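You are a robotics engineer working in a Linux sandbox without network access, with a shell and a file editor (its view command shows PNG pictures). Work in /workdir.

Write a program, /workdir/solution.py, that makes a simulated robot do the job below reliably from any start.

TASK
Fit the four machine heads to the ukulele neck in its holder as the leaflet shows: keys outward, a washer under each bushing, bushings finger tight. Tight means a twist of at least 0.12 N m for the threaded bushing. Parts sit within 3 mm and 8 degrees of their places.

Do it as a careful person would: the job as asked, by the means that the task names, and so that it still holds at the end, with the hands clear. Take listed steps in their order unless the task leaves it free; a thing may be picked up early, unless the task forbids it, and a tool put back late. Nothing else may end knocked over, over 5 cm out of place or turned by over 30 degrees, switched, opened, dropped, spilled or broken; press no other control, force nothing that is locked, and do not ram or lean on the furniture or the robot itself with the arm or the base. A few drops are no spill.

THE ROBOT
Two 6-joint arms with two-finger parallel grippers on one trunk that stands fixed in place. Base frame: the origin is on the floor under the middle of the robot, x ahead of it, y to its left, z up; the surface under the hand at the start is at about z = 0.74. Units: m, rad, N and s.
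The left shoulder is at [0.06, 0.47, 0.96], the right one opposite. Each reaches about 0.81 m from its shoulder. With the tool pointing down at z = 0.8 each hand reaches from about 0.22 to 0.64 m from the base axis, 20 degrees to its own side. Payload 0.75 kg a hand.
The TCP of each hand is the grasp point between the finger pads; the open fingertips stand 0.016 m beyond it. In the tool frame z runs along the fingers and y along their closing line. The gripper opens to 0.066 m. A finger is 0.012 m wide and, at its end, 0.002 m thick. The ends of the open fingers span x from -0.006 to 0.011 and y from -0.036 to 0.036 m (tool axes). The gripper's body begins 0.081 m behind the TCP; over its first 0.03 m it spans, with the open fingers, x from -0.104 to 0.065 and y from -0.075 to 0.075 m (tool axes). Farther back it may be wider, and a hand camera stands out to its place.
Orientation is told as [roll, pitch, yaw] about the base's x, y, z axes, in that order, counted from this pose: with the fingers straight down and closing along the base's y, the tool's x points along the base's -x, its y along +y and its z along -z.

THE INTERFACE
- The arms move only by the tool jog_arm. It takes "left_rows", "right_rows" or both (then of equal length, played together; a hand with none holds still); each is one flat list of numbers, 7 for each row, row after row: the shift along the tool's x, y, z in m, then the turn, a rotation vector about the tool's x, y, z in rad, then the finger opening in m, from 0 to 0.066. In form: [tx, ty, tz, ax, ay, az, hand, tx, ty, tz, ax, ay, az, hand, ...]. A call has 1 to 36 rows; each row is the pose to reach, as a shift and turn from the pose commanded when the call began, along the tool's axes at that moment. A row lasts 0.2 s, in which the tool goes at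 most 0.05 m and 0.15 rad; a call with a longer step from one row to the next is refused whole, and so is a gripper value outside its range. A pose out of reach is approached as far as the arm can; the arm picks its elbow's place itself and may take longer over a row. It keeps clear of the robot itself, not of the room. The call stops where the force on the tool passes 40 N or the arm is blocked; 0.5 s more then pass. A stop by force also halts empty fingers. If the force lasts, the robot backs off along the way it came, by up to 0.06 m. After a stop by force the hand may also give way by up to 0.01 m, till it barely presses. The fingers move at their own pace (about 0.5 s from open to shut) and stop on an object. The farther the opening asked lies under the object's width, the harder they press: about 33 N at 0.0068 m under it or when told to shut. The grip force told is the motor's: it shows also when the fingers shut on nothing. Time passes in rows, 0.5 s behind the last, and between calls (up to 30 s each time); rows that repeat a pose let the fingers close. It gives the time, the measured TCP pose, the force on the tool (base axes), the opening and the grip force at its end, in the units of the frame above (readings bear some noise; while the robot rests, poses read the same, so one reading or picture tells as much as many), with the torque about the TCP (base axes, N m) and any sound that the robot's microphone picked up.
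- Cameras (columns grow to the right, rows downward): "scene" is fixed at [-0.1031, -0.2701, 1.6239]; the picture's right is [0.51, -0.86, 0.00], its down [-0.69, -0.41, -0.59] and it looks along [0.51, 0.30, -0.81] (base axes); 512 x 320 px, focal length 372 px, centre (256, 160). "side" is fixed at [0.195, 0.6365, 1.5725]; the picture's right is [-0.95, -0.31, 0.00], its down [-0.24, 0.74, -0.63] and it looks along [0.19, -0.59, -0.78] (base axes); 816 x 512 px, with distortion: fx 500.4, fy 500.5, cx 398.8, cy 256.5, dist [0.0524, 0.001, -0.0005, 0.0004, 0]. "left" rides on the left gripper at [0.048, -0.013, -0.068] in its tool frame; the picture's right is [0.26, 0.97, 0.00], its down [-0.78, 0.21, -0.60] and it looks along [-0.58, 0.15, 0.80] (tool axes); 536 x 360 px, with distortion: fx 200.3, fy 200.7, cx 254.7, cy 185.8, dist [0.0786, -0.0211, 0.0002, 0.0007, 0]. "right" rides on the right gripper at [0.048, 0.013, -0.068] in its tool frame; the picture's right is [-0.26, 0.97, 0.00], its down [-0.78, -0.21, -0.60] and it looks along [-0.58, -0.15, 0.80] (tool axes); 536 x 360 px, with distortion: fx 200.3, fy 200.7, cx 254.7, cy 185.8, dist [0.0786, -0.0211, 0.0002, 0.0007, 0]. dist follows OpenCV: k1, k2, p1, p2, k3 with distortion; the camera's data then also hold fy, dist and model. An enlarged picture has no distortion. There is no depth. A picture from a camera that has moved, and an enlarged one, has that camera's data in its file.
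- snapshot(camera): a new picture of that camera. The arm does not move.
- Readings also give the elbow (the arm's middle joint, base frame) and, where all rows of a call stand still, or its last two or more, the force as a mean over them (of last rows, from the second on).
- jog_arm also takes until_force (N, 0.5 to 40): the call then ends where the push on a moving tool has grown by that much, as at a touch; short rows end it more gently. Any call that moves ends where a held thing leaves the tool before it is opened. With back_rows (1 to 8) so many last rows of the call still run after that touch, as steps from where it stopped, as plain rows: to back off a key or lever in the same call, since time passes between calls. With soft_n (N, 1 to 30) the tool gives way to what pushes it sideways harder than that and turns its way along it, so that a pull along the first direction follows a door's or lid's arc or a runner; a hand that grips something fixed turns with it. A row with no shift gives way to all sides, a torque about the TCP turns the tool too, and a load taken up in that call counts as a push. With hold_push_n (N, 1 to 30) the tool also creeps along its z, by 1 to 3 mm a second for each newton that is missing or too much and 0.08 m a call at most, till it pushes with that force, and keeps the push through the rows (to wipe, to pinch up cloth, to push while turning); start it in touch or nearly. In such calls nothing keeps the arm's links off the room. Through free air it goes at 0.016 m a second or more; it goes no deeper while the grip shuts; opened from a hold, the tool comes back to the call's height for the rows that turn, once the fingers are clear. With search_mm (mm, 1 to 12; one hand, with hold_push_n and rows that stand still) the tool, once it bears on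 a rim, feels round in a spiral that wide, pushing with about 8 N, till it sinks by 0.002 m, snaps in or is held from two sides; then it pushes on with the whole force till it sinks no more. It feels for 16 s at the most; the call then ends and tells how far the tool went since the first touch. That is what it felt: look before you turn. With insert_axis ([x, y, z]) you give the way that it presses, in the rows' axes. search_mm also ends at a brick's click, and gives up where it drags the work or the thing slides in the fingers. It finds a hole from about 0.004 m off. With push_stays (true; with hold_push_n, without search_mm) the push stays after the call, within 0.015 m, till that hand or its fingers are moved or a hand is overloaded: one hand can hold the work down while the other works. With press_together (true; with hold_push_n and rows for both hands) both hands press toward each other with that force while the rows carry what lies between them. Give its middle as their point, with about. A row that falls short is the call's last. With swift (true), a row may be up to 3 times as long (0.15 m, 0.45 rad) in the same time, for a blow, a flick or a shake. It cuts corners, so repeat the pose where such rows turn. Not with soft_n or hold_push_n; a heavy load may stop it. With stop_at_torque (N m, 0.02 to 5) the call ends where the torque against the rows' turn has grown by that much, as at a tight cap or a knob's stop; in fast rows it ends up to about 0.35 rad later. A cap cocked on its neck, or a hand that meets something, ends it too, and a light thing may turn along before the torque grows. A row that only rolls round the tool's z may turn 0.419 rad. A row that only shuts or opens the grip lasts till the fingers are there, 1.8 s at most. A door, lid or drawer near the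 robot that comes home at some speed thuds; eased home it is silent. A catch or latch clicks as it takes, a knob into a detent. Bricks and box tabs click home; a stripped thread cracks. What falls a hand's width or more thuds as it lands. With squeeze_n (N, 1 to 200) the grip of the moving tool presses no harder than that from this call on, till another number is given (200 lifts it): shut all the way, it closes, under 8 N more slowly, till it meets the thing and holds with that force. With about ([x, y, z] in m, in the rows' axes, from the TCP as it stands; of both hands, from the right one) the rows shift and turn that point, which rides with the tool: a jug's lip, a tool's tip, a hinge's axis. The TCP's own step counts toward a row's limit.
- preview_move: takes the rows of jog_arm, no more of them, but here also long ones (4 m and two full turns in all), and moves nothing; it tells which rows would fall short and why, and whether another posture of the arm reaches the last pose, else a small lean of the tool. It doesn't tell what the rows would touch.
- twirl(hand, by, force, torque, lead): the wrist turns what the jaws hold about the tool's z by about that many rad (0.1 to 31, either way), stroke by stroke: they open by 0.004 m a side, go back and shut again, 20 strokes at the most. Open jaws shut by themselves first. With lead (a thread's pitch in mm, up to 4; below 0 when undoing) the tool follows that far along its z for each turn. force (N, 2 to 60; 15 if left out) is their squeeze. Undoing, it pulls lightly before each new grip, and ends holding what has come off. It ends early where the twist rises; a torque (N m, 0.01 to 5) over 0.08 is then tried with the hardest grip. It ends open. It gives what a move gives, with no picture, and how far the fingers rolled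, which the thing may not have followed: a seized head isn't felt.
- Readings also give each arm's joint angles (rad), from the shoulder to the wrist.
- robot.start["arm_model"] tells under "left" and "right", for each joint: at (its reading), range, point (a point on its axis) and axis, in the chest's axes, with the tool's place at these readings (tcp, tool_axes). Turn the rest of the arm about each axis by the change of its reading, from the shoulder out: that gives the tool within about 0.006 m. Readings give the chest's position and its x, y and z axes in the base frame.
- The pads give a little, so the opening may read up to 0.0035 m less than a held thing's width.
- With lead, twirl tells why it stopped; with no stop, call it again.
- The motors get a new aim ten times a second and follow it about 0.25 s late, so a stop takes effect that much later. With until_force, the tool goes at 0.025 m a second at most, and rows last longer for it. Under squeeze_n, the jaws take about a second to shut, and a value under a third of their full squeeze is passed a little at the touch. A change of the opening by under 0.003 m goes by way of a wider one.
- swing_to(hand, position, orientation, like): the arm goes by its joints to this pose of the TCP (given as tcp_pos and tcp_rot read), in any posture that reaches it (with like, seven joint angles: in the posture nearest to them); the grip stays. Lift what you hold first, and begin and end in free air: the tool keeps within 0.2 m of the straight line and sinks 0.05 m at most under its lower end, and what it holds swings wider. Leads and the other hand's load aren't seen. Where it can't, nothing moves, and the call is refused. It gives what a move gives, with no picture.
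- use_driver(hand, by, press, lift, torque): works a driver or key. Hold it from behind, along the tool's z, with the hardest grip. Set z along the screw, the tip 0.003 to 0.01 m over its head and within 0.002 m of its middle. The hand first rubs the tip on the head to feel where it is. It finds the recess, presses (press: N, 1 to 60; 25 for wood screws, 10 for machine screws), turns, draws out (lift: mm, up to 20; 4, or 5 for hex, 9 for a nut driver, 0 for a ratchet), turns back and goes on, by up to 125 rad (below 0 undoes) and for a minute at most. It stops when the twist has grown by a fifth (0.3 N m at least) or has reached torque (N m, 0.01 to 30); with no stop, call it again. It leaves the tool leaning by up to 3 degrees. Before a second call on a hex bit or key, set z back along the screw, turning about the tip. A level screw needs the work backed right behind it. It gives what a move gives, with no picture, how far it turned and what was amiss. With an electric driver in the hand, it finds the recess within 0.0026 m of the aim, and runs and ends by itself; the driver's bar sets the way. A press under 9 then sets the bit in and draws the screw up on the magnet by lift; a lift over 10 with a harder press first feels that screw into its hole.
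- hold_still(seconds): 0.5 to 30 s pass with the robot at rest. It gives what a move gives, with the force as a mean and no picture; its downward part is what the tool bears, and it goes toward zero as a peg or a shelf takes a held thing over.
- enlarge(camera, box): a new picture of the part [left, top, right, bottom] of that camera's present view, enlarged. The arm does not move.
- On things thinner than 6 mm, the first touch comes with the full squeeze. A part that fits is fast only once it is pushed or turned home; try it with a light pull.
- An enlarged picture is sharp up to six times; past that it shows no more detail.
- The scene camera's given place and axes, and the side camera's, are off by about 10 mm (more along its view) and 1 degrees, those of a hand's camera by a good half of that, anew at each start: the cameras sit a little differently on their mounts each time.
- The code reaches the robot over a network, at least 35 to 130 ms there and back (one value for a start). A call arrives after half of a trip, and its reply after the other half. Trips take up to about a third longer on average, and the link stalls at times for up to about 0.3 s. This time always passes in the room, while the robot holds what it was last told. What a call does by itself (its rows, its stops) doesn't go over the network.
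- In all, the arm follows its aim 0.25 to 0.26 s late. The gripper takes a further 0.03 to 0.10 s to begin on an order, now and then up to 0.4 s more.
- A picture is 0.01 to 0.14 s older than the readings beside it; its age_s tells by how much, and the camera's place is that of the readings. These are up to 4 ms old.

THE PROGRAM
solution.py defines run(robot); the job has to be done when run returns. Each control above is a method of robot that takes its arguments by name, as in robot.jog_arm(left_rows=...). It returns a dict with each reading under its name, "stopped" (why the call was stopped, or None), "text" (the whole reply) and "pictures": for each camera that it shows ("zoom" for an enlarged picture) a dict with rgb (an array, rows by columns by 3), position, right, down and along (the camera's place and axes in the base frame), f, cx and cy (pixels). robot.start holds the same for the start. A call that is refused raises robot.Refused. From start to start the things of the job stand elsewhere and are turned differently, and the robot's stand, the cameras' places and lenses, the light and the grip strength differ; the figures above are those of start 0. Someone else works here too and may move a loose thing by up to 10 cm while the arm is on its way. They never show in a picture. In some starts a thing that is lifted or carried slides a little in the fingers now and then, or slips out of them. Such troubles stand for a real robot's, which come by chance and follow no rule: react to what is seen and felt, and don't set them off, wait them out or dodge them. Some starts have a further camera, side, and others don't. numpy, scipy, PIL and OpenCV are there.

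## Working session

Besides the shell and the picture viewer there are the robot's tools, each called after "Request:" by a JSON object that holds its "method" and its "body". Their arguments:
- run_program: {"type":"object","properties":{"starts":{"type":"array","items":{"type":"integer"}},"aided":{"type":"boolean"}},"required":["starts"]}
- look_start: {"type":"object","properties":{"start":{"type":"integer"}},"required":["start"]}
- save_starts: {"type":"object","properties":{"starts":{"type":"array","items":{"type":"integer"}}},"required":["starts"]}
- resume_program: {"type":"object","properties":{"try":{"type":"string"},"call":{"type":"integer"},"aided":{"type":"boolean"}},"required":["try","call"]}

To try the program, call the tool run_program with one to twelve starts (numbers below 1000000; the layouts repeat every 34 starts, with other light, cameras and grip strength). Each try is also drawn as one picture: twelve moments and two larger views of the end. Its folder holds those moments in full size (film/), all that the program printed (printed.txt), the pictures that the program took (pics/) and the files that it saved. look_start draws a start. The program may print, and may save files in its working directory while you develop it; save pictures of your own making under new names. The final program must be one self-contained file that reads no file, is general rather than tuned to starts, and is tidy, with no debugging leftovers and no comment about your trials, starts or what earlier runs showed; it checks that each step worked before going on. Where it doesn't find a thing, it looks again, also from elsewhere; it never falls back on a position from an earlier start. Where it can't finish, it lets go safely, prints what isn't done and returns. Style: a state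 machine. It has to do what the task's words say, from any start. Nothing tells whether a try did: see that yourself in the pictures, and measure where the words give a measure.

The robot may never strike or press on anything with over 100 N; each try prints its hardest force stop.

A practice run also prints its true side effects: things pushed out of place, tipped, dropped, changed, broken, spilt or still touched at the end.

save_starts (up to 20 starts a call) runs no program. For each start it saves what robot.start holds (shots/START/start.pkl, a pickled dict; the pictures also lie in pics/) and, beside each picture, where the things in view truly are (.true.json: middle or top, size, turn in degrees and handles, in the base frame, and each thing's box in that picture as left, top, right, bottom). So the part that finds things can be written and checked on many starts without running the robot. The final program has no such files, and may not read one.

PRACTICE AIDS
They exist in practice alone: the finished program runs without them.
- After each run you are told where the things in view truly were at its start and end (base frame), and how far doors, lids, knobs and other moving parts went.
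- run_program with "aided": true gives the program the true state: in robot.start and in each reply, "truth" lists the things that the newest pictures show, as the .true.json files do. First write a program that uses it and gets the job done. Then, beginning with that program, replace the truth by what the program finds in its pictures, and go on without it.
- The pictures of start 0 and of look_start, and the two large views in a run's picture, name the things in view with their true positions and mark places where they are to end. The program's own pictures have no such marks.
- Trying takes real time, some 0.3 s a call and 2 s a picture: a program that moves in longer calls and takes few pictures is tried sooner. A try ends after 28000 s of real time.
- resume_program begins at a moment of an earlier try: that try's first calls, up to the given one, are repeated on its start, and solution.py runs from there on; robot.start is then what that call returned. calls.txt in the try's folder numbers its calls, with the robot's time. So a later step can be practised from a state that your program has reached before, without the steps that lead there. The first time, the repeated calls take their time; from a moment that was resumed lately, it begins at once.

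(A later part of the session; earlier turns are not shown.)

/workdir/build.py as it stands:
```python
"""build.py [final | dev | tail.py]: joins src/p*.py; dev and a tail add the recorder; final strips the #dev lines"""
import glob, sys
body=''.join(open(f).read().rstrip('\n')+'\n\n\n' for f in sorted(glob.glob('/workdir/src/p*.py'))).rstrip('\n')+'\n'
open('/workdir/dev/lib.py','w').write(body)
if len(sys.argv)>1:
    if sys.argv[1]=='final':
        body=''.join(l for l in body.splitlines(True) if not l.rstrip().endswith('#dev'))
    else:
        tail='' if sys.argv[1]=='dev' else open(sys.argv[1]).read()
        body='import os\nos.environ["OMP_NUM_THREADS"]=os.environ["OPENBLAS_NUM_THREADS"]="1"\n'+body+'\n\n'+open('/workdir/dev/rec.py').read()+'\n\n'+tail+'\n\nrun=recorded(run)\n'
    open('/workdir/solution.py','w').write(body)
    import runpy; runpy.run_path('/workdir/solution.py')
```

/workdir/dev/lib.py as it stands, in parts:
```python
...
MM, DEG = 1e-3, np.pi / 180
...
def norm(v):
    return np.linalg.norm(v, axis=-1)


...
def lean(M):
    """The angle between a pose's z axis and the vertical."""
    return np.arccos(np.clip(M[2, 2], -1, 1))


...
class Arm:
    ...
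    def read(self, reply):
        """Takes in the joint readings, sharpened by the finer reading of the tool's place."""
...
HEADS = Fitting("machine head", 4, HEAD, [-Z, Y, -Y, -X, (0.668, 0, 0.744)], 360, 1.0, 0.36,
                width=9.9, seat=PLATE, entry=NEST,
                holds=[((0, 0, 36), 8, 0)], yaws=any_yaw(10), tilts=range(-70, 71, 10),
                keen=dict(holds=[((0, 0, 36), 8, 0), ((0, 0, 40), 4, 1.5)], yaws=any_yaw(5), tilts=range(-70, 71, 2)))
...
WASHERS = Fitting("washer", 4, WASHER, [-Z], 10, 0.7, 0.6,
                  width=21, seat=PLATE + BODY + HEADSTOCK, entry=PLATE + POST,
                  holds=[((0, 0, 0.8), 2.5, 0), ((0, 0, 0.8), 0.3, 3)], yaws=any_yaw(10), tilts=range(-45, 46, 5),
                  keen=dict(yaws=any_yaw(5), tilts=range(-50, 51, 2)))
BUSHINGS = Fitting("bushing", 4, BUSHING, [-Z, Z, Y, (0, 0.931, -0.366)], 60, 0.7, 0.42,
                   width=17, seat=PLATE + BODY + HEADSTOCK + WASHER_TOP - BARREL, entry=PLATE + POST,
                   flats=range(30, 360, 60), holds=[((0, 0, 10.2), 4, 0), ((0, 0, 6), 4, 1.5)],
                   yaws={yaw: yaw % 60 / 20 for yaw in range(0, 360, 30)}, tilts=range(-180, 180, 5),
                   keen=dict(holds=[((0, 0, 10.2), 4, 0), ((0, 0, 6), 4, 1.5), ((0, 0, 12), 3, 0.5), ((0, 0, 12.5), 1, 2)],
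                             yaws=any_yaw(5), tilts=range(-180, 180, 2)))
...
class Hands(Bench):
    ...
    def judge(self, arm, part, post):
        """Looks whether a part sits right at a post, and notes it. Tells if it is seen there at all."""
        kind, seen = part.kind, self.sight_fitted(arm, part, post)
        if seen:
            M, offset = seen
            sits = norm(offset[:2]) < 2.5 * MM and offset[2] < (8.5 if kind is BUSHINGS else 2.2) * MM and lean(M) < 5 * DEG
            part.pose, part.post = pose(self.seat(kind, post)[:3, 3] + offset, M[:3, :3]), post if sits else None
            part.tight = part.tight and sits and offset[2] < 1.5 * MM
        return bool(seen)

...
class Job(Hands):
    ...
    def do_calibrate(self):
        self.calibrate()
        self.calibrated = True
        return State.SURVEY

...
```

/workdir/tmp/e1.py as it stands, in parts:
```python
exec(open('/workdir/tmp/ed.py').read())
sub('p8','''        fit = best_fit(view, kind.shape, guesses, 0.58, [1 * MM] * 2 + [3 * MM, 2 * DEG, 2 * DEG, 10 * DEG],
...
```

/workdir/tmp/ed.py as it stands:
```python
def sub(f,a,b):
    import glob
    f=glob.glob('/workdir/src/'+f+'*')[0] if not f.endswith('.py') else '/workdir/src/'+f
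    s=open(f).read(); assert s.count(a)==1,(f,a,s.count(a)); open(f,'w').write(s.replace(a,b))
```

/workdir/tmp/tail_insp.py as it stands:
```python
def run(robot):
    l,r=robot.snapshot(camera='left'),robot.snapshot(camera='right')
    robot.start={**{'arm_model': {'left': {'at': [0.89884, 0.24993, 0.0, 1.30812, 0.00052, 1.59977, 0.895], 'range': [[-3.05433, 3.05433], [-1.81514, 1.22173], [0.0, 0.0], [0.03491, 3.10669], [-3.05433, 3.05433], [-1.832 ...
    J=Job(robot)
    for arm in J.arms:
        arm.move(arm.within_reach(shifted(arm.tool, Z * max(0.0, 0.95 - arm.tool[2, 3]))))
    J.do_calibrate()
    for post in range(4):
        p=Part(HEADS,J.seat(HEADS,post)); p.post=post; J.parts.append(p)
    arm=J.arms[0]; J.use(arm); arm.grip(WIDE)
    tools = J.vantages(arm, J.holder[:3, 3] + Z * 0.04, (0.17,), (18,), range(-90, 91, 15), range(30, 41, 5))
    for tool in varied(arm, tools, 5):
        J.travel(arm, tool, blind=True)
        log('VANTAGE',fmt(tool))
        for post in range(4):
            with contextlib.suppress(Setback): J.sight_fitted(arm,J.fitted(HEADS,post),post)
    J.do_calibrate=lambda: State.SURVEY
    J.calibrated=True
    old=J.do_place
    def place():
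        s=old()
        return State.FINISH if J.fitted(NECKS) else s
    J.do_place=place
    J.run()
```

```bash
cd /workdir; grep -v "hover\|tile\|candidate\|examine\|\] left q\|\] right q" runs/041_start213/log.txt | cut -c1-200 | head -130
```

```text
[9] holder 0.4 0.42 [501.24  67.02 726.73] mm [ -2.85   0.05 -89.28] deg
[10] leaflet 0.87 1.29 [638.46 157.91 744.49] mm [  0.93  -1.08 -92.84] deg
[29] fingers 0.58 1.55 [ 0.28 -0.65  3.2 ]
[54] fingers 0.62 0.76 [-2.9  -0.9  -1.39]
[54] chi [array([4.3, 4.4, 3.1, 9. , 4. , 4.7, 6.4, 2.7, 2.5]), array([3.4, 4.9, 3.1, 2.4, 0.7])] [508.16  78.97 739.99] mm [  0.    0.  -89.4] deg [632.92 159.31 740.86] mm [  0.     0.   -92.18] deg
[57] VANTAGE [471.37 102.09 853.5 ] mm [ 53.12 141.65 -14.23] deg
[58] base merit 0.69 len 0.46 [0.34 0.43 0.14] mm [0.05 0.21 0.03] deg
[58]   upright 0.43 [ 0.5  -0.15 -0.24] mm [ 0.25 -0.25  2.02] deg tipped 0.23 [-0.26 -1.43  1.74] mm [-8.57  0.3   2.28] deg slant 56
[58] fitted machine head 0 merit 0.43 [0.16 0.11 0.04] lean 0.4 yaw 2.0
[59] base merit 0.58 len 0.86 [-0.59 -0.11  0.53] mm [-0.13  0.04 -0.13] deg
[59]   upright 0.41 [-0.1   0.64 -0.48] mm [-0.2  -0.06 -1.2 ] deg tipped 0.27 [0.35 1.05 0.38] mm [ 6.51 -0.42 -2.47] deg slant 50
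[59] fitted machine head 1 merit 0.41 [-0.21 -0.29 -0.08] lean 0.2 yaw -1.2
[60] base merit 0.64 len 0.91 [ 0.15  0.28 -0.07] mm [-0.01  0.12 -0.02] deg
[60]   upright 0.38 [-0.83  0.68  0.4 ] mm [0.56 0.08 1.19] deg tipped 0.20 [-0.01 -2.29  2.58] mm [-11.71  -3.21   6.33] deg slant 52
[60] fitted machine head 2 merit 0.38 [-0.03  0.41 -0.28] lean 0.6 yaw 1.2
[61] base merit 0.57 len 1.15 [ 0.12  0.22 -0.16] mm [-0.03  0.12  0.01] deg
[61]   upright 0.45 [ 1.33 -1.76  5.74] mm [-0.52 -0.03  0.26] deg tipped 0.34 [-0.06  1.83  2.18] mm [ 9.8  -0.12 -2.04] deg slant 41
[61] fitted machine head 3 merit 0.45 [0.29 0.95 3.72] lean 0.5 yaw 0.3
[62] VANTAGE [526.3  131.37 844.93] mm [129.03  80.45 -46.96] deg
[63] base merit 0.77 len 0.53 [0.84 0.01 1.79] mm [0.27 0.02 0.22] deg
[63]   upright 0.54 [-0.25  0.18 -0.28] mm [ 1.   -0.24  1.79] deg tipped 0.34 [-1.09  2.27  2.26] mm [11.03  0.89  0.03] deg slant 61
[63] fitted machine head 0 merit 0.54 [-0.26  0.06 -0.35] lean 1.0 yaw 1.8
[64] base merit 0.73 len 0.27 [ 1.46 -0.11  1.52] mm [ 0.27 -0.08  0.2 ] deg
[64]   upright 0.45 [ 0.34  0.1  -0.08] mm [-0.47  0.87  0.6 ] deg tipped 0.26 [0.02 0.87 3.13] mm [10.39 -1.95 -3.53] deg slant 62
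[64] fitted machine head 1 merit 0.45 [-0.27  0.08  0.02] lean 1.0 yaw 0.6
[65] base merit 0.73 len 1.04 [0.89 0.16 1.95] mm [ 0.34 -0.03  0.16] deg
[65]   upright 0.53 [-0.33  0.46 -0.49] mm [ 0.55 -0.    0.73] deg tipped 0.33 [-0.15 -0.85  4.37] mm [-11.18   1.36  -0.54] deg slant 50
[65] fitted machine head 2 merit 0.53 [-0.39  0.16 -0.74] lean 0.6 yaw 0.7
[66] base merit 0.69 len 0.53 [ 1.43 -0.06  1.72] mm [ 0.43 -0.23  0.12] deg
[66]   upright 0.46 [ 1.95 -1.27  5.35] mm [ 0.1   0.17 -0.85] deg tipped 0.21 [ 0.34 -2.37  4.84] mm [-9.5  -2.18 -3.98] deg slant 54
[66] fitted machine head 3 merit 0.46 [-2.08  1.06  5.2 ] lean 0.2 yaw -0.9
[67] VANTAGE [498.49 121.33 853.5 ] mm [106.24 113.71 -28.47] deg
[68] base merit 0.68 len 0.55 [ 1.39 -0.42  1.13] mm [0.21 0.14 0.05] deg
[68]   upright 0.53 [-0.78  1.47  0.3 ] mm [0.37 0.11 0.02] deg tipped 0.32 [0.41 0.46 0.22] mm [7.45 0.89 0.25] deg slant 54
[68] fitted machine head 0 merit 0.53 [-0.32  0.15 -0.73] lean 0.4 yaw 0.0
[69] base merit 0.69 len 0.68 [ 0.92 -0.44  1.44] mm [ 0.13  0.22 -0.01] deg
[69]   upright 0.49 [ 0.49 -1.15 -0.01] mm [-0.41 -0.02  0.39] deg tipped 0.26 [0.38 2.2  4.22] mm [13.67  1.07 -2.98] deg slant 52
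[69] fitted machine head 1 merit 0.49 [-0.44  0.17 -0.77] lean 0.4 yaw 0.4
[70] base merit 0.57 len 0.87 [ 1.48 -0.36  0.72] mm [ 0.24  0.02 -0.04] deg
[70]   upright 0.48 [-0.74  1.19  0.32] mm [ 0.89  0.44 -0.07] deg tipped 0.30 [-0.23 -1.92  1.49] mm [-9.19  1.07  1.03] deg slant 44
[70] fitted machine head 2 merit 0.48 [-0.21  0.22 -0.86] lean 1.0 yaw -0.1
[71] base merit 0.67 len 0.97 [ 1.05 -0.44  1.04] mm [-0.05  0.22 -0.  ] deg
[71]   upright 0.57 [ 1.84 -2.18  5.62] mm [-0.91 -0.15 -1.14] deg tipped 0.41 [ 1.7  -3.19  6.54] mm [-9.22  0.38  0.24] deg slant 40
[71] fitted machine head 3 merit 0.57 [-1.72  0.12  3.25] lean 0.9 yaw -1.1
[72] VANTAGE [465.8  69.3 853.5] mm [ -5.09 149.93   1.36] deg
[73] base merit 0.70 len 0.67 [-0.29  1.21 -0.09] mm [-0.11 -0.22 -0.11] deg
[73]   upright 0.56 [-1.74  0.31  0.78] mm [0.34 0.   0.99] deg tipped 0.29 [ 1.16 -0.16  4.22] mm [ -0.51 -13.99  -1.06] deg slant 51
[73] fitted machine head 0 merit 0.56 [-0.28  0.34 -0.41] lean 0.3 yaw 1.0
[74] base merit 0.63 len 0.80 [-0.32  1.02 -0.02] mm [-0.15 -0.14 -0.02] deg
[74]   upright 0.53 [ 1.3  -0.25  0.6 ] mm [-0.16 -0.36  0.22] deg tipped 0.37 [0.06 1.52 0.97] mm [ 8.55  2.08 -1.48] deg slant 40
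[74] fitted machine head 1 merit 0.53 [-0.3   0.28 -0.59] lean 0.4 yaw 0.2
[75] base merit 0.53 len 0.50 [-0.48  1.92 -0.88] mm [ 0.23 -0.25 -0.11] deg
[75]   upright 0.47 [-2.17 -0.14  1.36] mm [ 0.29 -0.14  0.71] deg tipped 0.23 [ 1.62 -0.8   4.89] mm [  1.92 -15.27   2.46] deg slant 53
[75] fitted machine head 2 merit 0.47 [-0.51  0.51  0.01] lean 0.3 yaw 0.7
[76] base merit 0.57 len 0.82 [-0.3   1.46 -0.58] mm [ 0.12 -0.47 -0.14] deg
[76]   upright 0.47 [ 1.4  -1.85  5.86] mm [ 0.27 -0.25  0.15] deg tipped 0.26 [0.45 0.88 3.33] mm [12.63  0.41 -0.98] deg slant 44
[76] fitted machine head 3 merit 0.47 [-1.    2.09  5.38] lean 0.4 yaw 0.1
[77] VANTAGE [466.26  42.66 844.93] mm [-41.1  134.89  14.96] deg
[78] base merit 0.66 len 0.89 [-0.36  1.43 -0.26] mm [-0.38 -0.14 -0.05] deg
[78]   upright 0.44 [-1.63 -0.32  0.42] mm [ 0.54 -0.11  1.91] deg tipped 0.19 [1.49 0.53 2.48] mm [  3.84 -10.73   5.3 ] deg slant 57
[78] fitted machine head 0 merit 0.44 [-0.45  0.35 -0.45] lean 0.6 yaw 1.9
[79] base merit 0.62 len 0.94 [-0.47  1.47 -0.28] mm [-0.33 -0.1   0.04] deg
[79]   upright 0.48 [ 0.45 -0.39 -0.36] mm [-0.24 -0.35  0.73] deg tipped 0.28 [ 0.51 -1.04  0.17] mm [-7.73 -0.1   0.71] deg slant 50
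[79] fitted machine head 1 merit 0.48 [-0.42  0.42 -0.4 ] lean 0.4 yaw 0.7
[80] base merit 0.71 len 0.47 [-0.47  1.68 -0.39] mm [-0.22 -0.32 -0.28] deg
[80]   upright 0.40 [-0.83 -0.33  0.05] mm [ 1.17 -1.    2.3 ] deg tipped 0.20 [-0.74  1.77  1.  ] mm [10.98 -0.16  3.09] deg slant 62
[80] fitted machine head 2 merit 0.40 [-0.32  0.17 -0.32] lean 1.5 yaw 2.3
[81] base merit 0.57 len 0.88 [-0.15  1.37 -0.04] mm [-0.23 -0.38 -0.17] deg
[81]   upright 0.52 [ 1.67 -1.09  5.81] mm [ 1.24 -0.47 -0.08] deg tipped 0.28 [0.61 1.97 5.25] mm [ 8.86  1.02 -4.44] deg slant 58
[81] fitted machine head 3 merit 0.52 [-1.59  1.21  5.71] lean 1.3 yaw -0.1
[81] STATE CALIBRATE time 776.1 cpu 15
[81] STATE SURVEY time 776.1 cpu 15
[135] STOCK [('washer board', [357, -149, 748], 1, 0.71), ('neck', [341, 220, 755], 0, 0.62), ('bushing', [413, 82, 747], 0, 0.72), ('bushing', [424, 192, 747], 0, 0.61), ('washer', [331, -129, 757], 
[135] STATE CHOOSE time 877.8 cpu 38
[135] STATE INSPECT time 877.8 cpu 38
[139] base merit 0.71 len 0.47 [0.13 0.32 0.1 ] mm [0.03 0.26 0.06] deg
[139]   upright 0.40 [ 0.6  -0.34 -0.35] mm [ 0.16 -0.1   2.25] deg tipped 0.23 [-0.09 -0.66  0.18] mm [-9.53 -2.02  0.88] deg slant 56
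[139] fitted machine head 0 merit 0.40 [0.12 0.01 0.05] lean 0.2 yaw 2.3
[140] base merit 0.61 len 0.88 [-0.11  0.16 -0.02] mm [-0.04  0.27  0.07] deg
[140]   upright 0.42 [ 0.22 -0.1   0.08] mm [-0.04  0.05 -1.31] deg tipped 0.29 [0.34 0.63 0.23] mm [ 6.81 -0.26 -1.48] deg slant 49
[140] fitted machine head 1 merit 0.42 [-0.1  -0.04 -0.08] lean 0.1 yaw -1.3
[141] base merit 0.54 len 0.89 [-0.2   0.1  -0.06] mm [-0.06  0.19  0.08] deg
[141]   upright 0.42 [ 0.55  0.1  -0.44] mm [0.54 0.33 2.45] deg tipped 0.24 [ 0.18 -0.75  0.48] mm [-8.7  -0.68  0.78] deg slant 51
[141] fitted machine head 2 merit 0.42 [ 0.14  0.23 -0.1 ] lean 0.6 yaw 2.5
[142] base merit 0.59 len 1.09 [-0.29  0.09 -0.26] mm [-0.06  0.17  0.03] deg
[142]   upright 0.44 [ 1.34 -1.82  5.58] mm [-0.59 -0.26  0.3 ] deg tipped 0.32 [ 0.63 -1.99  3.92] mm [-8.79 -0.94 -0.85] deg slant 41
[142] fitted machine head 3 merit 0.44 [0.3  1.03 3.52] lean 0.6 yaw 0.3
[144] base merit 0.67 len 0.55 [ 1.07 -0.29  1.38] mm [ 0.37 -0.14  0.14] deg
[144]   upright 0.48 [ 2.   -1.21  5.3 ] mm [ 0.13  0.09 -0.78] deg tipped 0.21 [ 0.35 -2.35  4.8 ] mm [-9.67 -2.32 -4.11] deg slant 54
[144] fitted machine head 3 merit 0.48 [-2.1   1.06  5.19] lean 0.2 yaw -0.8
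[147] base merit 0.55 len 0.89 [ 0.03  1.09 -0.04] mm [-0.28 -0.47 -0.16] deg
[147]   upright 0.50 [ 1.61 -1.26  5.63] mm [ 1.16 -0.59 -0.04] deg tipped 0.26 [0.85 1.89 5.17] mm [ 8.87  0.41 -3.51] deg slant 58
[147] fitted machine head 3 merit 0.50 [-1.62  1.25  5.62] lean 1.3 yaw -0.0
[147] STATE CHOOSE time 905.5 cpu 41
[147] PLAN machine head left post None cost 0.2 from [466.72 107.32 788.77] lean 1 tilt 3 KEEN
[147] STATE PICK time 905.5 cpu 41
[161] gap 0.0084 [-0.01 -0.36  0.57] mm [ 0.41 -0.2  -0.6 ] deg
[163] inhand machine head merit 0.49 0.0084 [-0.33  0.97 -2.18] mm [-1.32  0.46  0.17] deg
[163] STATE CHOOSE time 931.0 cpu 44
[163] PLAN machine head left post 3 cost 0.6 held to [484.88 105.72 757.99] lean 0
[163] STATE PLACE time 931.0 cpu 44
[166] inhand machine head merit 0.54 0.0084 [ 0.06 -0.3   0.41] mm [-0.51  0.05 -0.1 ] deg
[167] base merit 0.63 len 0.94 [-0.5  -0.34  0.62] mm [-0.56  0.15 -0.02] deg
[172] SUNK machine head left 3 0 tilt 4 [-0.23 -0.23  7.99] [ 0.35 -0.61 -1.31] in
[172] release [ 0.35 -0.61 -1.31]
[175] base merit 0.64 len 0.98 [-0.65 -0.42  0.5 ] mm [-0.52  0.5  -0.  ] deg
[175]   upright 0.50 [ 0.41 -0.43 -0.23] mm [-0.17 -0.3  -0.93] deg tipped 0.31 [0.13 0.64 1.59] mm [11.93  1.55  1.95] deg slant 25
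[175] fitted machine head 3 merit 0.50 [-0.25  0.18 -0.88] lean 0.3 yaw -0.9
[175] STATE CHOOSE time 947.1 cpu 44
[175] STATE INSPECT time 947.1 cpu 44
[178] base merit 0.80 len 0.51 [0.31 0.11 0.52] mm [0.02 0.17 0.1 ] deg
[178]   upright 0.37 [ 1.01 -0.38 -0.99] mm [0.9  0.34 1.6 ] deg tipped 0.24 [0.1  1.01 2.56] mm [13.64  2.4   1.38] deg slant 53
[178] fitted machine head 0 merit 0.37 [ 0.27  0.16 -0.3 ] lean 1.0 yaw 1.6
[179] base merit 0.67 len 0.86 [0.31 0.16 0.3 ] mm [-0.01  0.14  0.08] deg
[179]   upright 0.43 [-0.16 -0.42 -0.48] mm [-0.88  0.38  0.08] deg tipped 0.26 [0.15 1.37 0.64] mm [ 7.79  0.32 -1.4 ] deg slant 46
[179] fitted machine head 1 merit 0.43 [ 0.25  0.32 -0.61] lean 1.0 yaw 0.1
[180] base merit 0.62 len 0.99 [0.27 0.12 0.33] mm [-0.07  0.12  0.14] deg
[180]   upright 0.40 [-0.91  0.53  0.51] mm [0.18 0.01 1.87] deg tipped 0.25 [2.5  0.09 1.61] mm [ -2.15 -11.41  -1.13] deg slant 48
[180] fitted machine head 2 merit 0.40 [-0.09  0.28 -0.25] lean 0.2 yaw 1.9
[181] base merit 0.67 len 1.02 [0.29 0.2  0.16] mm [-0.05  0.11  0.08] deg
[181]   upright 0.48 [ 0.33 -0.71 -0.02] mm [-0.62 -0.18  0.37] deg tipped 0.36 [-2.83  0.43 -1.52] mm [2.78 8.5  1.59] deg slant 38
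[181] fitted machine head 3 merit 0.48 [ 0.06  0.53 -0.58] lean 0.6 yaw 0.4
[181] STATE CHOOSE time 951.8 cpu 46
[181] PLAN neck left post 0 cost 0.4 from [341.43 220.17 755.  ] lean 0 tilt 0 to [508.16  78.97 773.99] lean 0
[181] STATE PICK time 951.8 cpu 46
[186] gap 0.0452 [ 0.33 -0.46  0.44] mm [0.12 0.09 0.38] deg
[188] inhand neck merit 0.70 0.0452 [-0.1  -0.03  0.22] mm [ 0.08 -0.05 -0.01] deg
[188] STATE CHOOSE time 967.0 cpu 49
[188] PLAN neck left post 0 cost 0.4 held to [508.16  78.97 773.99] lean 0
[188] STATE PLACE time 967.0 cpu 49
```

```bash
cd /workdir && cat > tmp/e2.py <<'E'
exec(open('/workdir/tmp/ed.py').read())
sub('p8','''            sits = norm(offset[:2]) < 2.5 * MM and offset[2] < (8.5 if kind is BUSHINGS else 2.2) * MM and lean(M) < 5 * DEG
''','''            highest = {HEADS: 1.7, WASHERS: 2.2, BUSHINGS: 8.5}[kind] * MM
            sits = norm(offset[:2]) < 2.5 * MM and offset[2] < highest and lean(M) < 5 * DEG
''')
E
python3 tmp/e2.py && sed -i 's/varied(arm, tools, 5)/varied(arm, tools, 0)[:0]/' tmp/tail_insp.py && python3 build.py tmp/tail_insp.py
```

```text
(no output)
```

Request:
{"method": "resume_program", "body": {"try": "039_start213", "call": 752}}

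```text
start 213: the program ran to its end; ended at 1134 s after 49 calls; force stops 0; side effects: none; picture: runs/042_start213/film.png
truly, at the start (base frame, m): machine head middle [0.266, 0.068, 0.765], turned 180.0 degrees; machine head middle [0.462, -0.051, 0.765], turned 126.0 degrees; machine head middle [0.681, -0.184, 0.765], turned -112.0 degrees; machine head middle [0.581, -0.196, 0.765], turned 48.0 degrees; bass ukulele neck middle [0.34, 0.213, 0.754], turned -90.0 degrees; washer middle [0.324, -0.092, 0.759], turned -87.0 degrees; washer middle [0.326, -0.137, 0.759], turned -87.0 degrees; washer middle [0.329, -0.181, 0.759], turned -87.0 degrees; washer middle [0.331, -0.226, 0.759], turned -87.0 degrees; threaded bushing middle [0.483, -0.159, 0.747], turned 179.0 degrees; threaded bushing middle [0.423, 0.184, 0.747], turned -112.0 degrees; threaded bushing middle [0.275, -0.147, 0.747], turned 81.0 degrees; threaded bushing middle [0.41, 0.074, 0.747], turned -70.0 degrees; washer board middle [0.352, -0.158, 0.749], turned -87.0 degrees; leaflet middle [0.726, 0.143, 0.873], turned -92.0 degrees
truly, at the end (base frame, m): machine head middle [0.545, 0.043, 0.783], turned -89.0 degrees; machine head middle [0.465, 0.043, 0.783], turned 89.0 degrees; machine head middle [0.465, 0.094, 0.785], turned 90.0 degrees; machine head middle [0.545, 0.097, 0.783], turned -89.0 degrees; bass ukulele neck middle [0.346, 0.212, 0.754], turned -92.0 degrees; washer middle [0.324, -0.092, 0.759], turned -87.0 degrees; washer middle [0.326, -0.137, 0.759], turned -87.0 degrees; washer middle [0.329, -0.181, 0.759], turned -87.0 degrees; washer middle [0.331, -0.226, 0.759], turned -87.0 degrees; threaded bushing middle [0.483, -0.159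, 0.747], turned 179.0 degrees; threaded bushing middle [0.423, 0.184, 0.747], turned -112.0 degrees; threaded bushing middle [0.275, -0.147, 0.747], turned 81.0 degrees; threaded bushing middle [0.41, 0.074, 0.747], turned -70.0 degrees; washer board middle [0.352, -0.158, 0.749], turned -87.0 degrees; control knob middle [0.33, 0.55, 0.758], turned -90.0 degrees; control knob middle [0.4, 0.55, 0.758], turned -90.0 degrees
EXC Setback("the right hand's camera doesn't see the holder well")
```

```bash
cd /workdir && cut -c1-200 runs/042_start213/log.txt | head -40; grep "\] left q\|\] right q" runs/041_start213/log.txt | cut -c1-120
```

```text
[9] holder 0.37 0.42 [501.45  66.84 727.48] mm [ -2.82  -0.05 -89.27] deg
[10] leaflet 0.85 1.3 [639.05 155.37 743.06] mm [  1.26   0.76 -91.13] deg
[13] left q 0.48 len 2.12 [3.26 2.   1.24] mm [ 0.05  0.02 -0.16] deg
[15] left q 0.42 len 2.00 [ -1.87 -10.22  -2.88] mm [0.11 0.04 0.19] deg
[17] left q 0.47 len 2.15 [ 1.67 -1.52  0.76] mm [-0.04 -0.05 -0.05] deg
[19] left q 0.56 len 2.15 [1.41 0.03 1.89] mm [ 0.25 -0.3   0.45] deg
[21] left q 0.45 len 2.21 [ 1.13 -2.2   1.75] mm [-0.55 -0.23 -0.26] deg
[23] left q 0.43 len 2.14 [ 0.78 -2.46  0.94] mm [ 0.13  0.1  -0.01] deg
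[25] left q 0.45 len 2.01 [-0.37 -0.66  0.16] mm [-0.21  0.09 -0.11] deg
[25] fingers 0.6 1.46 [ 0.32 -0.33  0.34]
[29] right q 0.39 len 2.15 [ 12.03   4.21 -13.11] mm [ 0.97 -4.66  2.34] deg
[31] right q 0.17 len 2.13 [ 12.35 -29.41   2.65] mm [ 3.2  -2.83  1.42] deg
[33] right q 0.18 len 1.71 [-46.22   7.79  12.81] mm [-2.87 -2.59  3.03] deg
[35] right q 0.39 len 2.26 [16.45  9.22 -9.97] mm [ 1.03 -4.46  1.82] deg
[37] right q 0.18 len 2.14 [ -2.83  24.57 -14.81] mm [-0.97 -1.72  3.39] deg
[39] right q 0.20 len 2.07 [ 5.03 -5.73 -8.31] mm [-0.04  7.11  3.23] deg
[41] right q 0.43 len 2.17 [  0.68 -19.24 -13.51] mm [ 0.64 -1.77  4.18] deg
[43] right q 0.13 len 2.25 [ 20.91 -50.06  16.68] mm [-1.38 -2.81  3.71] deg
[45] right q 0.12 len 2.10 [ 12.33 -34.37  -1.67] mm [-2.08  3.11 -2.72] deg
[47] right q 0.15 len 1.73 [29.34 42.55 -7.55] mm [-4.51  3.48  4.62] deg
[49] right q 0.40 len 2.17 [ 0.13 -0.5  -0.06] mm [ 0.01  0.14 -0.07] deg
Traceback (most recent call last):
  File "solution.py", line 2232, in go
    try: f(_rec)
         ~^^^^^^
  File "solution.py", line 2253, in run
    J.do_calibrate()
    ~~~~~~~~~~~~~~^^
  File "solution.py", line 2020, in do_calibrate
    self.calibrate()
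    ~~~~~~~~~~~~~~^^
  File "solution.py", line 1356, in calibrate
    raise Setback(f"the {arm.side} hand's camera doesn't see the holder well")
<run_path>.Setback: the right hand's camera doesn't see the holder well
[49] end; real 74 cpu 8
[13] left q 0.47 len 2.12 [2.92 1.67 1.06] mm [-0.07  0.03 -0.08] deg
[15] left q 0.39 len 2.02 [ -2.13 -10.02  -2.53] mm [0.46 0.21 0.18] deg
[17] left q 0.37 len 2.16 [ 4.43 -6.91  5.33] mm [ 1.29 -1.    0.4 ] deg
[19] left q 0.42 len 2.02 [ 2.68 -8.26  0.26] mm [ 0.41 -0.17 -0.18] deg
[21] left q 0.44 len 2.22 [ 0.81 -2.    2.02] mm [-0.6  -0.3  -0.16] deg
[23] left q 0.42 len 2.14 [-2.13  1.29  1.66] mm [0.38 0.73 0.21] deg
[25] left q 0.47 len 2.06 [ 1.12 -0.84  0.83] mm [-0.17  0.09  0.11] deg
[27] left q 0.47 len 2.03 [-0.57 -0.43  1.05] mm [-0.09  0.4   0.1 ] deg
[29] left q 0.49 len 2.11 [-0.58  0.15 -0.6 ] mm [-0.2  -0.23 -0.04] deg
[34] right q 0.43 len 2.18 [ 10.5    4.57 -12.93] mm [ 0.88 -4.56  2.46] deg
[36] right q 0.17 len 2.02 [-108.82   21.6   -13.71] mm [ 1.81 -0.08 -0.27] deg
[38] right q 0.24 len 1.69 [ 3.2   1.33 -4.04] mm [-1.99  0.7  -0.4 ] deg
[40] right q 0.36 len 2.27 [ 0.03 -2.04 -3.07] mm [-0.13  0.03  0.41] deg
[42] right q 0.36 len 1.77 [-0.13  0.98  1.76] mm [ 0.31  0.16 -0.12] deg
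[44] right q 0.39 len 2.16 [-1.62 -2.52  1.33] mm [0.08 0.58 0.31] deg
[46] right q 0.38 len 2.17 [-2.04 -0.08  3.87] mm [ 0.8   1.18 -0.3 ] deg
[48] right q 0.44 len 2.27 [ 0.26 -1.24  0.3 ] mm [-0.12  0.   -0.01] deg
[50] right q 0.46 len 2.13 [ 1.71  0.85 -1.69] mm [ 0.33 -0.06  0.3 ] deg
[52] right q 0.09 len 2.14 [17.84 35.05  3.15] mm [ -3.45  -0.19 -12.72] deg
[54] right q 0.49 len 2.15 [ 0.4  -0.8  -3.46] mm [ 0.24  0.13 -0.09] deg
```

```bash
cd /workdir && python3 - <<'E'
t=open('tmp/tail_insp.py').read()
t=t.replace("    J.do_calibrate()\n","""    sh=J.sight_holder
    def sight(*a):
        v,f=sh(*a); f.quality*=1.25; return v,f
    J.sight_holder=sight
    J.do_calibrate()
""",1)
open('tmp/tail_insp.py','w').write(t)
E
python3 build.py tmp/tail_insp.py
```

```text
(no output)
```

Request:
{"method": "resume_program", "body": {"try": "039_start213", "call": 752}}

```text
start 213: the program ran to its end; ended at 1394 s after 216 calls; force stops 0; side effects: none; picture: runs/043_start213/film.png
truly, at the start (base frame, m): machine head middle [0.266, 0.068, 0.765], turned 180.0 degrees; machine head middle [0.462, -0.051, 0.765], turned 126.0 degrees; machine head middle [0.681, -0.184, 0.765], turned -112.0 degrees; machine head middle [0.581, -0.196, 0.765], turned 48.0 degrees; bass ukulele neck middle [0.34, 0.213, 0.754], turned -90.0 degrees; washer middle [0.324, -0.092, 0.759], turned -87.0 degrees; washer middle [0.326, -0.137, 0.759], turned -87.0 degrees; washer middle [0.329, -0.181, 0.759], turned -87.0 degrees; washer middle [0.331, -0.226, 0.759], turned -87.0 degrees; threaded bushing middle [0.483, -0.159, 0.747], turned 179.0 degrees; threaded bushing middle [0.423, 0.184, 0.747], turned -112.0 degrees; threaded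 bushing middle [0.275, -0.147, 0.747], turned 81.0 degrees; threaded bushing middle [0.41, 0.074, 0.747], turned -70.0 degrees; washer board middle [0.352, -0.158, 0.749], turned -87.0 degrees; leaflet middle [0.726, 0.143, 0.873], turned -92.0 degrees
truly, at the end (base frame, m): machine head middle [0.545, 0.043, 0.783], turned -90.0 degrees; machine head middle [0.465, 0.043, 0.783], turned 90.0 degrees; machine head middle [0.465, 0.097, 0.783], turned 90.0 degrees; machine head middle [0.545, 0.097, 0.783], turned -89.0 degrees; bass ukulele neck middle [0.505, 0.225, 0.788], turned -90.0 degrees; washer middle [0.324, -0.092, 0.759], turned -87.0 degrees; washer middle [0.326, -0.137, 0.759], turned -87.0 degrees; washer middle [0.329, -0.181, 0.759], turned -87.0 degrees; washer middle [0.331, -0.226, 0.759], turned -87.0 degrees; threaded bushing middle [0.483, -0.159, 0.747], turned 179.0 degrees; threaded bushing middle [0.423, 0.184, 0.747], turned -112.0 degrees; threaded bushing middle [0.275, -0.147, 0.747], turned 81.0 degrees; threaded bushing middle [0.41, 0.074, 0.747], turned -70.0 degrees; control knob middle [0.33, 0.55, 0.758], turned -90.0 degrees; control knob middle [0.4, 0.55, 0.758], turned -90.0 degrees; knob board middle [0.365, 0.585, 0.748], turned -90.0 degrees
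Place: the neck catches on the posts.
Not done - washer: 4 not fitted; bushing: 4 not fitted.
```

```bash
cd /workdir; grep -v "hover\|tile\|candidate\|\] left q\|\] right q\|base merit\|STATE" runs/043_start213/log.txt | sed -n '/STOCK/,$p' | cut -c1-190 | head -90
```

```text
[99] STOCK [('washer board', [357, -152, 748], 0, 0.75), ('neck', [346, 217, 751], 0, 0.7), ('bushing', [423, 191, 747], 0, 0.64), ('bushing', [411, 81, 747], 0, 0.72), ('washer', [331, -131
[103]   upright 0.42 [-1.69  1.29  0.73] mm [-0.05 -0.84  1.08] deg tipped 0.25 [0.74 1.22 1.78] mm [13.5   1.42  0.64] deg slant 56
[103] fitted machine head 0 merit 0.42 [-0.2   0.21 -0.5 ] lean 0.8 yaw 1.1
[104]   upright 0.43 [ 0.21 -0.15  0.32] mm [-0.15 -0.03 -0.83] deg tipped 0.29 [-0.1   1.06 -0.06] mm [ 7.12 -0.44 -1.17] deg slant 50
[104] fitted machine head 1 merit 0.43 [-0.06 -0.01  0.13] lean 0.2 yaw -0.8
[105]   upright 0.44 [-0.23  0.07  0.18] mm [0.31 0.12 2.62] deg tipped 0.26 [-0.25 -0.79  0.85] mm [-9.59 -2.36  1.13] deg slant 52
[105] fitted machine head 2 merit 0.44 [-0.03  0.01  0.01] lean 0.3 yaw 2.6
[106]   upright 0.26 [-1.65 -0.21 -0.83] mm [-1.93  0.41  0.94] deg tipped 0.47 [-0.35 -2.97  2.81] mm [-13.32  -1.01  -0.92] deg slant 41
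[106] fitted machine head 3 merit 0.47 [1.13 2.6  1.81] lean 13.4 yaw -0.8
[108]   upright 0.30 [-0.31 -0.57  2.63] mm [-7.77 -0.31 -2.63] deg tipped 0.43 [ 0.64 -1.94  2.08] mm [-13.83   0.27   0.24] deg slant 55
[108] fitted machine head 3 merit 0.43 [-1.26  0.87  1.24] lean 13.8 yaw 0.2
[111]   upright 0.36 [-0.28 -0.31  2.5 ] mm [-7.95 -0.37 -1.88] deg tipped 0.59 [-0.53 -3.1   2.82] mm [-13.     0.27  -0.08] deg slant 58
[111] fitted machine head 3 merit 0.59 [-0.8   1.11  4.29] lean 13.0 yaw -0.1
[111] PLAN machine head left post None cost 0.2 from [466.65  99.78 786.56] lean 13 tilt 5 KEEN
[114] examine machine head merit 0.56 len 407 lean 13 [466.65  99.78 786.56] [-1.04 -2.41 -0.31] mm [ 0.04  0.13 -0.46] deg 
[116] gap 0.0084 [-0.3  -0.3   1.04] mm [ 0.11 -0.16  0.2 ] deg
[118] inhand machine head merit 0.55 0.0084 [ 0.39  0.28 -2.02] mm [-1.69 -0.57  0.68] deg
[118] PLAN machine head left post 3 cost 1.3 held to [484.31 104.44 757.99] lean 0
[121] inhand machine head merit 0.52 0.0084 [-0.44  0.12  1.26] mm [ 2.1   1.12 -0.7 ] deg
[127] SUNK machine head left 3 0 tilt 18 [0.28 0.09 9.22] [ 0.32 -0.62  5.52] BLOCKED
[133] SUNK machine head left 3 1 tilt 18 [-0.07  0.33  8.53] [-0.15 -0.62  5.11] BLOCKED
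[137] SUNK machine head left 3 2 tilt 18 [-0.17 -0.85  8.04] [-0.14 -0.42  5.24] BLOCKED
[140] inhand machine head merit 0.51 0.0084 [0.32 0.   0.09] mm [ 0.31 -0.37  2.75] deg
[144] SUNK machine head left 3 3 tilt 18 [0.42 0.7  8.43] [0.05 0.03 0.75] in
[144] release [0.05 0.03 0.75]
[147]   upright 0.59 [-0.17 -0.53  0.73] mm [-0.13  0.16  0.45] deg tipped 0.42 [ 0.38  1.17 -0.59] mm [11.48 -0.48  2.72] deg slant 33
[147] fitted machine head 3 merit 0.59 [0.22 0.15 0.13] lean 0.2 yaw 0.5
[150]   upright 0.34 [ 0.76 -0.9  -0.78] mm [0.36 0.73 2.12] deg tipped 0.19 [-0.14 -0.59  1.3 ] mm [-8.81  1.13  0.74] deg slant 54
[150] fitted machine head 0 merit 0.34 [-0.04 -0.32 -0.06] lean 0.8 yaw 2.1
[151]   upright 0.41 [-0.39  0.54  0.64] mm [ 0.92  0.7  -1.34] deg tipped 0.30 [-0.01  0.96  0.79] mm [ 7.05  0.06 -1.73] deg slant 47
[151] fitted machine head 1 merit 0.41 [ 0.05 -0.17  1.11] lean 1.2 yaw -1.3
[152]   upright 0.45 [-0.03 -0.03  0.04] mm [0.23 0.15 2.46] deg tipped 0.26 [1.64 0.06 2.05] mm [ -1.33 -10.04  -0.8 ] deg slant 49
[152] fitted machine head 2 merit 0.45 [-0.01 -0.03  0.02] lean 0.3 yaw 2.5
[153]   upright 0.54 [ 0.92 -0.51  0.88] mm [-0.46 -0.35  1.53] deg tipped 0.33 [ 1.29 -1.47  0.73] mm [-7.14 -2.48  0.62] deg slant 39
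[153] fitted machine head 3 merit 0.54 [-0.17  0.16 -0.16] lean 0.6 yaw 1.5
[153] PLAN neck left post 0 cost 0.4 from [346.12 216.63 751.36] lean 0 tilt 0 to [507.59  77.67 773.99] lean 0
[156] examine neck merit 0.85 len 1390 lean 0 [346.12 216.63 751.36] [-1.81 -0.    0.41] mm [-0.06  0.47 -0.16] deg 
[158] gap 0.0452 [-0.05  0.13  0.69] mm [ 0.01  0.27 -0.2 ] deg
[160] inhand neck merit 0.70 0.0452 [0.04 0.14 0.97] mm [-0.07 -0.26  0.03] deg
[160] PLAN neck left post 0 cost 0.3 held to [507.59  77.67 773.99] lean 0
[163] inhand neck merit 0.62 0.0452 [ 0.07 -0.63  0.55] mm [-0.74 -0.17 -0.13] deg
[166] neck 0.46 holder 0.67 off [ 2.65 -1.56 44.34] mm [-0.6   0.26  0.2 ] deg from guess [ 0.95 -0.08  0.24] mm [0.43 0.44 0.44] deg
[172] neck 0.46 holder 0.65 off [-0.29  0.21 38.73] mm [-0.02 -0.41 -0.34] deg from guess [-0.17  0.34 -0.14] mm [ 0.21 -0.16 -0.29] deg
[175] neck 0.50 holder 0.64 off [ 0.38  0.09 38.15] mm [ 0.16 -0.42  0.08] deg from guess [-0.23  0.29 -0.16] mm [ 0.18  0.21 -0.14] deg
[177] neck 0.46 holder 0.66 off [ 1.62  2.65 32.57] mm [ 0.39 -0.73  0.04] deg from guess [ 0.03 -0.13 -0.11] mm [-0.1  -0.47 -0.14] deg
[179] neck 0.35 holder 0.62 off [-0.3   4.79 28.3 ] mm [ 1.39 -1.73  0.9 ] deg from guess [-2.1   1.48 10.26] mm [ 0.73 -1.49  0.64] deg
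[179] SETBACK the neck catches on the posts
[181] inhand neck merit 0.65 0.0452 [ 2.11 -2.34  2.79] mm [-0.96 -3.04 -0.64] deg
[182] PLAN neck left post 0 cost 0.5 held to [507.59  77.67 773.99] lean 0
[186] inhand neck merit 0.75 0.0452 [-0.05  0.7  -0.34] mm [-0.17  0.13  0.23] deg
[189] neck 0.47 holder 0.63 off [ 1.13  0.31 42.83] mm [ 0.07  0.22 -0.13] deg from guess [0.89 0.05 0.41] mm [ 0.27 -0.02 -0.28] deg
[196] neck 0.45 holder 0.63 off [-0.07  0.18 38.88] mm [ 0.12  0.06 -0.19] deg from guess [ 0.03 -0.37  0.4 ] mm [-0.06 -0.03  0.11] deg
[198] neck 0.51 holder 0.62 off [-0.23  0.13 37.58] mm [ 0.16  0.08 -0.06] deg from guess [0.23 0.01 0.09] mm [-0.01  0.03 -0.04] deg
[200] neck 0.49 holder 0.61 off [ 0.99  0.4  29.89] mm [-0.15 -0.29  0.09] deg from guess [0.02 0.14 0.12] mm [-0.11 -0.19  0.06] deg
[203] neck 0.50 holder 0.61 off [-0.53  0.04 13.06] mm [-0.33 -0.04  0.07] deg from guess [-0.08 -0.3   1.35] mm [-0.17 -0.09 -0.1 ] deg
[206] neck 0.49 holder 0.63 off [-0.02  0.19 10.75] mm [-0.2  -0.33  0.09] deg from guess [ 0.24  0.14 -0.04] mm [-0.07 -0.21 -0.1 ] deg
[211] neck 0.48 holder 0.66 off [ 0.56 -0.26  1.49] mm [-0.35 -0.3  -0.12] deg from guess [-0.14 -0.2   0.17] mm [-0.1  -0.02  0.04] deg
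[214] neck 0.45 holder 0.69 off [ 0.44 -0.37  1.18] mm [-0.76 -0.21 -0.06] deg from guess [ 0.44 -0.37  1.18] mm [-0.76 -0.21 -0.06] deg
[216] end; real 304 cpu 51
```

```bash
cd /workdir && ls -d runs/03[4-8]_* | wc -l; grep -h SETBACK runs/03[5-8]_*/log.txt | sed 's/.*SETBACK //' | cut -c1-70 | sort | uniq -c | sort -rn | head -30; for d in runs/03[6-8]_*; do echo -n "$(basename $d) "; grep "\] neck [01]" $d/log.txt | head -5 | sed 's/.*off \(\[[^]]*\]\).*from.*/\1/' | sed -n 3,5p | tr '\n' ' '; echo; done
```

```text
46
     13 no washer was found
      7 no machine head can be taken to its place
      6 the washer doesn't lie as it seemed to
      6 the machine head's place isn't seen
      6 the machine head is no longer there
      6 the bushing is no longer there
      5 no bushing was found
      4 the washer has turned in the fingers
      4 the washer board wasn't found
      2 the washer's place isn't seen
      2 the neck isn't seen over the holder
      2 the neck catches on the posts
      2 the machine head isn't seen in the fingers
      2 the fingers missed the washer
      2 the bushing has turned in the fingers
      2 the bushing doesn't lie as it seemed to
      1 the washer isn't seen in the fingers
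      1 the washer doesn't sit right
      1 the neck wasn't found
      1 the neck has left the fingers
      1 the neck doesn't sit right
      1 the neck doesn't lie as it seemed to
      1 the machine head doesn't go in
      1 the left arm fell short
      1 the bushing doesn't go down
      1 stopped in row 9 (right hand): the held thing left the tool; the comma
      1 stopped in row 8 (left hand): the held thing left the tool; the comman
      1 stopped in row 7 (left hand): the held thing left the tool; the comman
      1 stopped in row 4 (left hand): the held thing left the tool; the comman
      1 stopped in row 3 (left hand): the held thing left the tool; the comman
036_start102 [ 0.03 -0.3  36.79] [-0.06 -0.44 27.41] [-0.28 -0.37 11.02] 
036_start109 [-0.04 -1.48 38.94] [-0.1  -0.02 28.45] [-0.47  0.08 11.41] 
036_start110 [-0.38 -0.23 38.7 ] [-0.58  0.77 30.05] [ 0.3  -0.81 13.05] 
036_start111 [ 0.46 -0.18 38.87] [-1.15 -0.76 26.64] [ 0.13 -0.21 12.3 ] 
036_start112 [ 0.04 -0.09 38.73] [-0.53  0.64 24.39] [-0.34  0.65 12.94] 
036_start114 [ 0.68  0.68 38.7 ] [-0.6   0.75 28.61] [ 0.13  0.54 12.75] 
036_start117 [ 0.23 -0.17 37.08] [ 0.43 -0.32 29.83] [ 0.54  0.   14.19] 
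036_start118 [ 0.25  0.53 38.66] [ 1.35 -1.91 31.24] [-0.29  0.5  12.21] 
036_start119 [ 1.    0.06 39.06] [-0.97 -0.32 30.98] [ 0.22  0.64 11.16] 
036_start120 [-0.02  0.33 38.78] [ 1.12 -0.87 30.33] [ 0.4  -0.51 14.66] 
036_start121 [ 0.27  0.42 38.54] [ 0.53  0.5  31.34] [ 2.79  0.28 18.45] 
036_start141 [ 0.73  0.58 40.93] [-2.6   6.45 25.04] [ 1.05  0.96 47.5 ] 
037_start136 [ 0.12 -0.55 37.12] [-0.4   0.36 27.01] [-0.36  0.12 10.98] 
037_start139 [ 0.1   0.11 38.68] [ 0.39  0.59 29.83] [ 0.16  0.14 13.84] 
037_start143 [-0.42 -1.1  37.76] [-0.03 -1.46 28.96] [ 0.32 -1.21 13.37] 
037_start147 [-0.91 -0.09 36.55] [-1.53  1.21 27.08] [ 0.63  0.85 13.36] 
037_start151 [-0.79 -0.39 36.55] [-0.34 -1.7  27.32] [-0.39 -0.45 13.41] 
037_start155 [ 0.59 -0.5  38.79] [ 1.6   0.74 29.43] [ 0.17 -0.24 12.13] 
038_start20 [ 0.3  -0.33 38.2 ] [-0.37 -0.48 28.98] [-0.79 -0.34 11.35] 
038_start21 [-0.27 -0.02 38.43] [-2.47  1.07 25.76] [-0.56  0.48 11.43] 
038_start22 [-0.18 -0.14 37.03] [-1.04  0.55 30.41] [ 0.4  -0.49 13.74] 
038_start23 [-0.31  0.03 38.07] [-0.15  0.93 29.05] [-0.4   0.46 13.46] 
038_start24 [-0.13  0.36 36.8 ] [ 0.01  1.17 30.72] [-0.74  0.97 13.61] 
038_start25 [-0.51 -0.12 36.98] [ 1.01  1.14 29.24] [ 0.05 -0.04 13.16] 
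038_start26 [ 0.11  0.31 37.26] [-0.56  0.51 28.88] [-0.23  0.62 11.79] 
038_start27 [-0.07  0.35 37.81] [-0.89  1.22 29.44] [-0.73 -0.05 12.19] 
038_start28 [ 0.28 -0.16 39.16] [ 1.   0.3 37.9] [-0.37  1.12 30.09] 
038_start29 [-0.96  1.14 37.41] [-0.48  1.96 28.49] [ 1.68 -0.13 14.48] 
038_start30 [-0.56  0.41 37.68] [ 0.14 -0.94 29.04] [-0.17  0.25 12.76] 
038_start31 [-1.2  -0.8  36.81] [ 1.51 -0.5  32.36] [-0.    0.36 12.17] 
```

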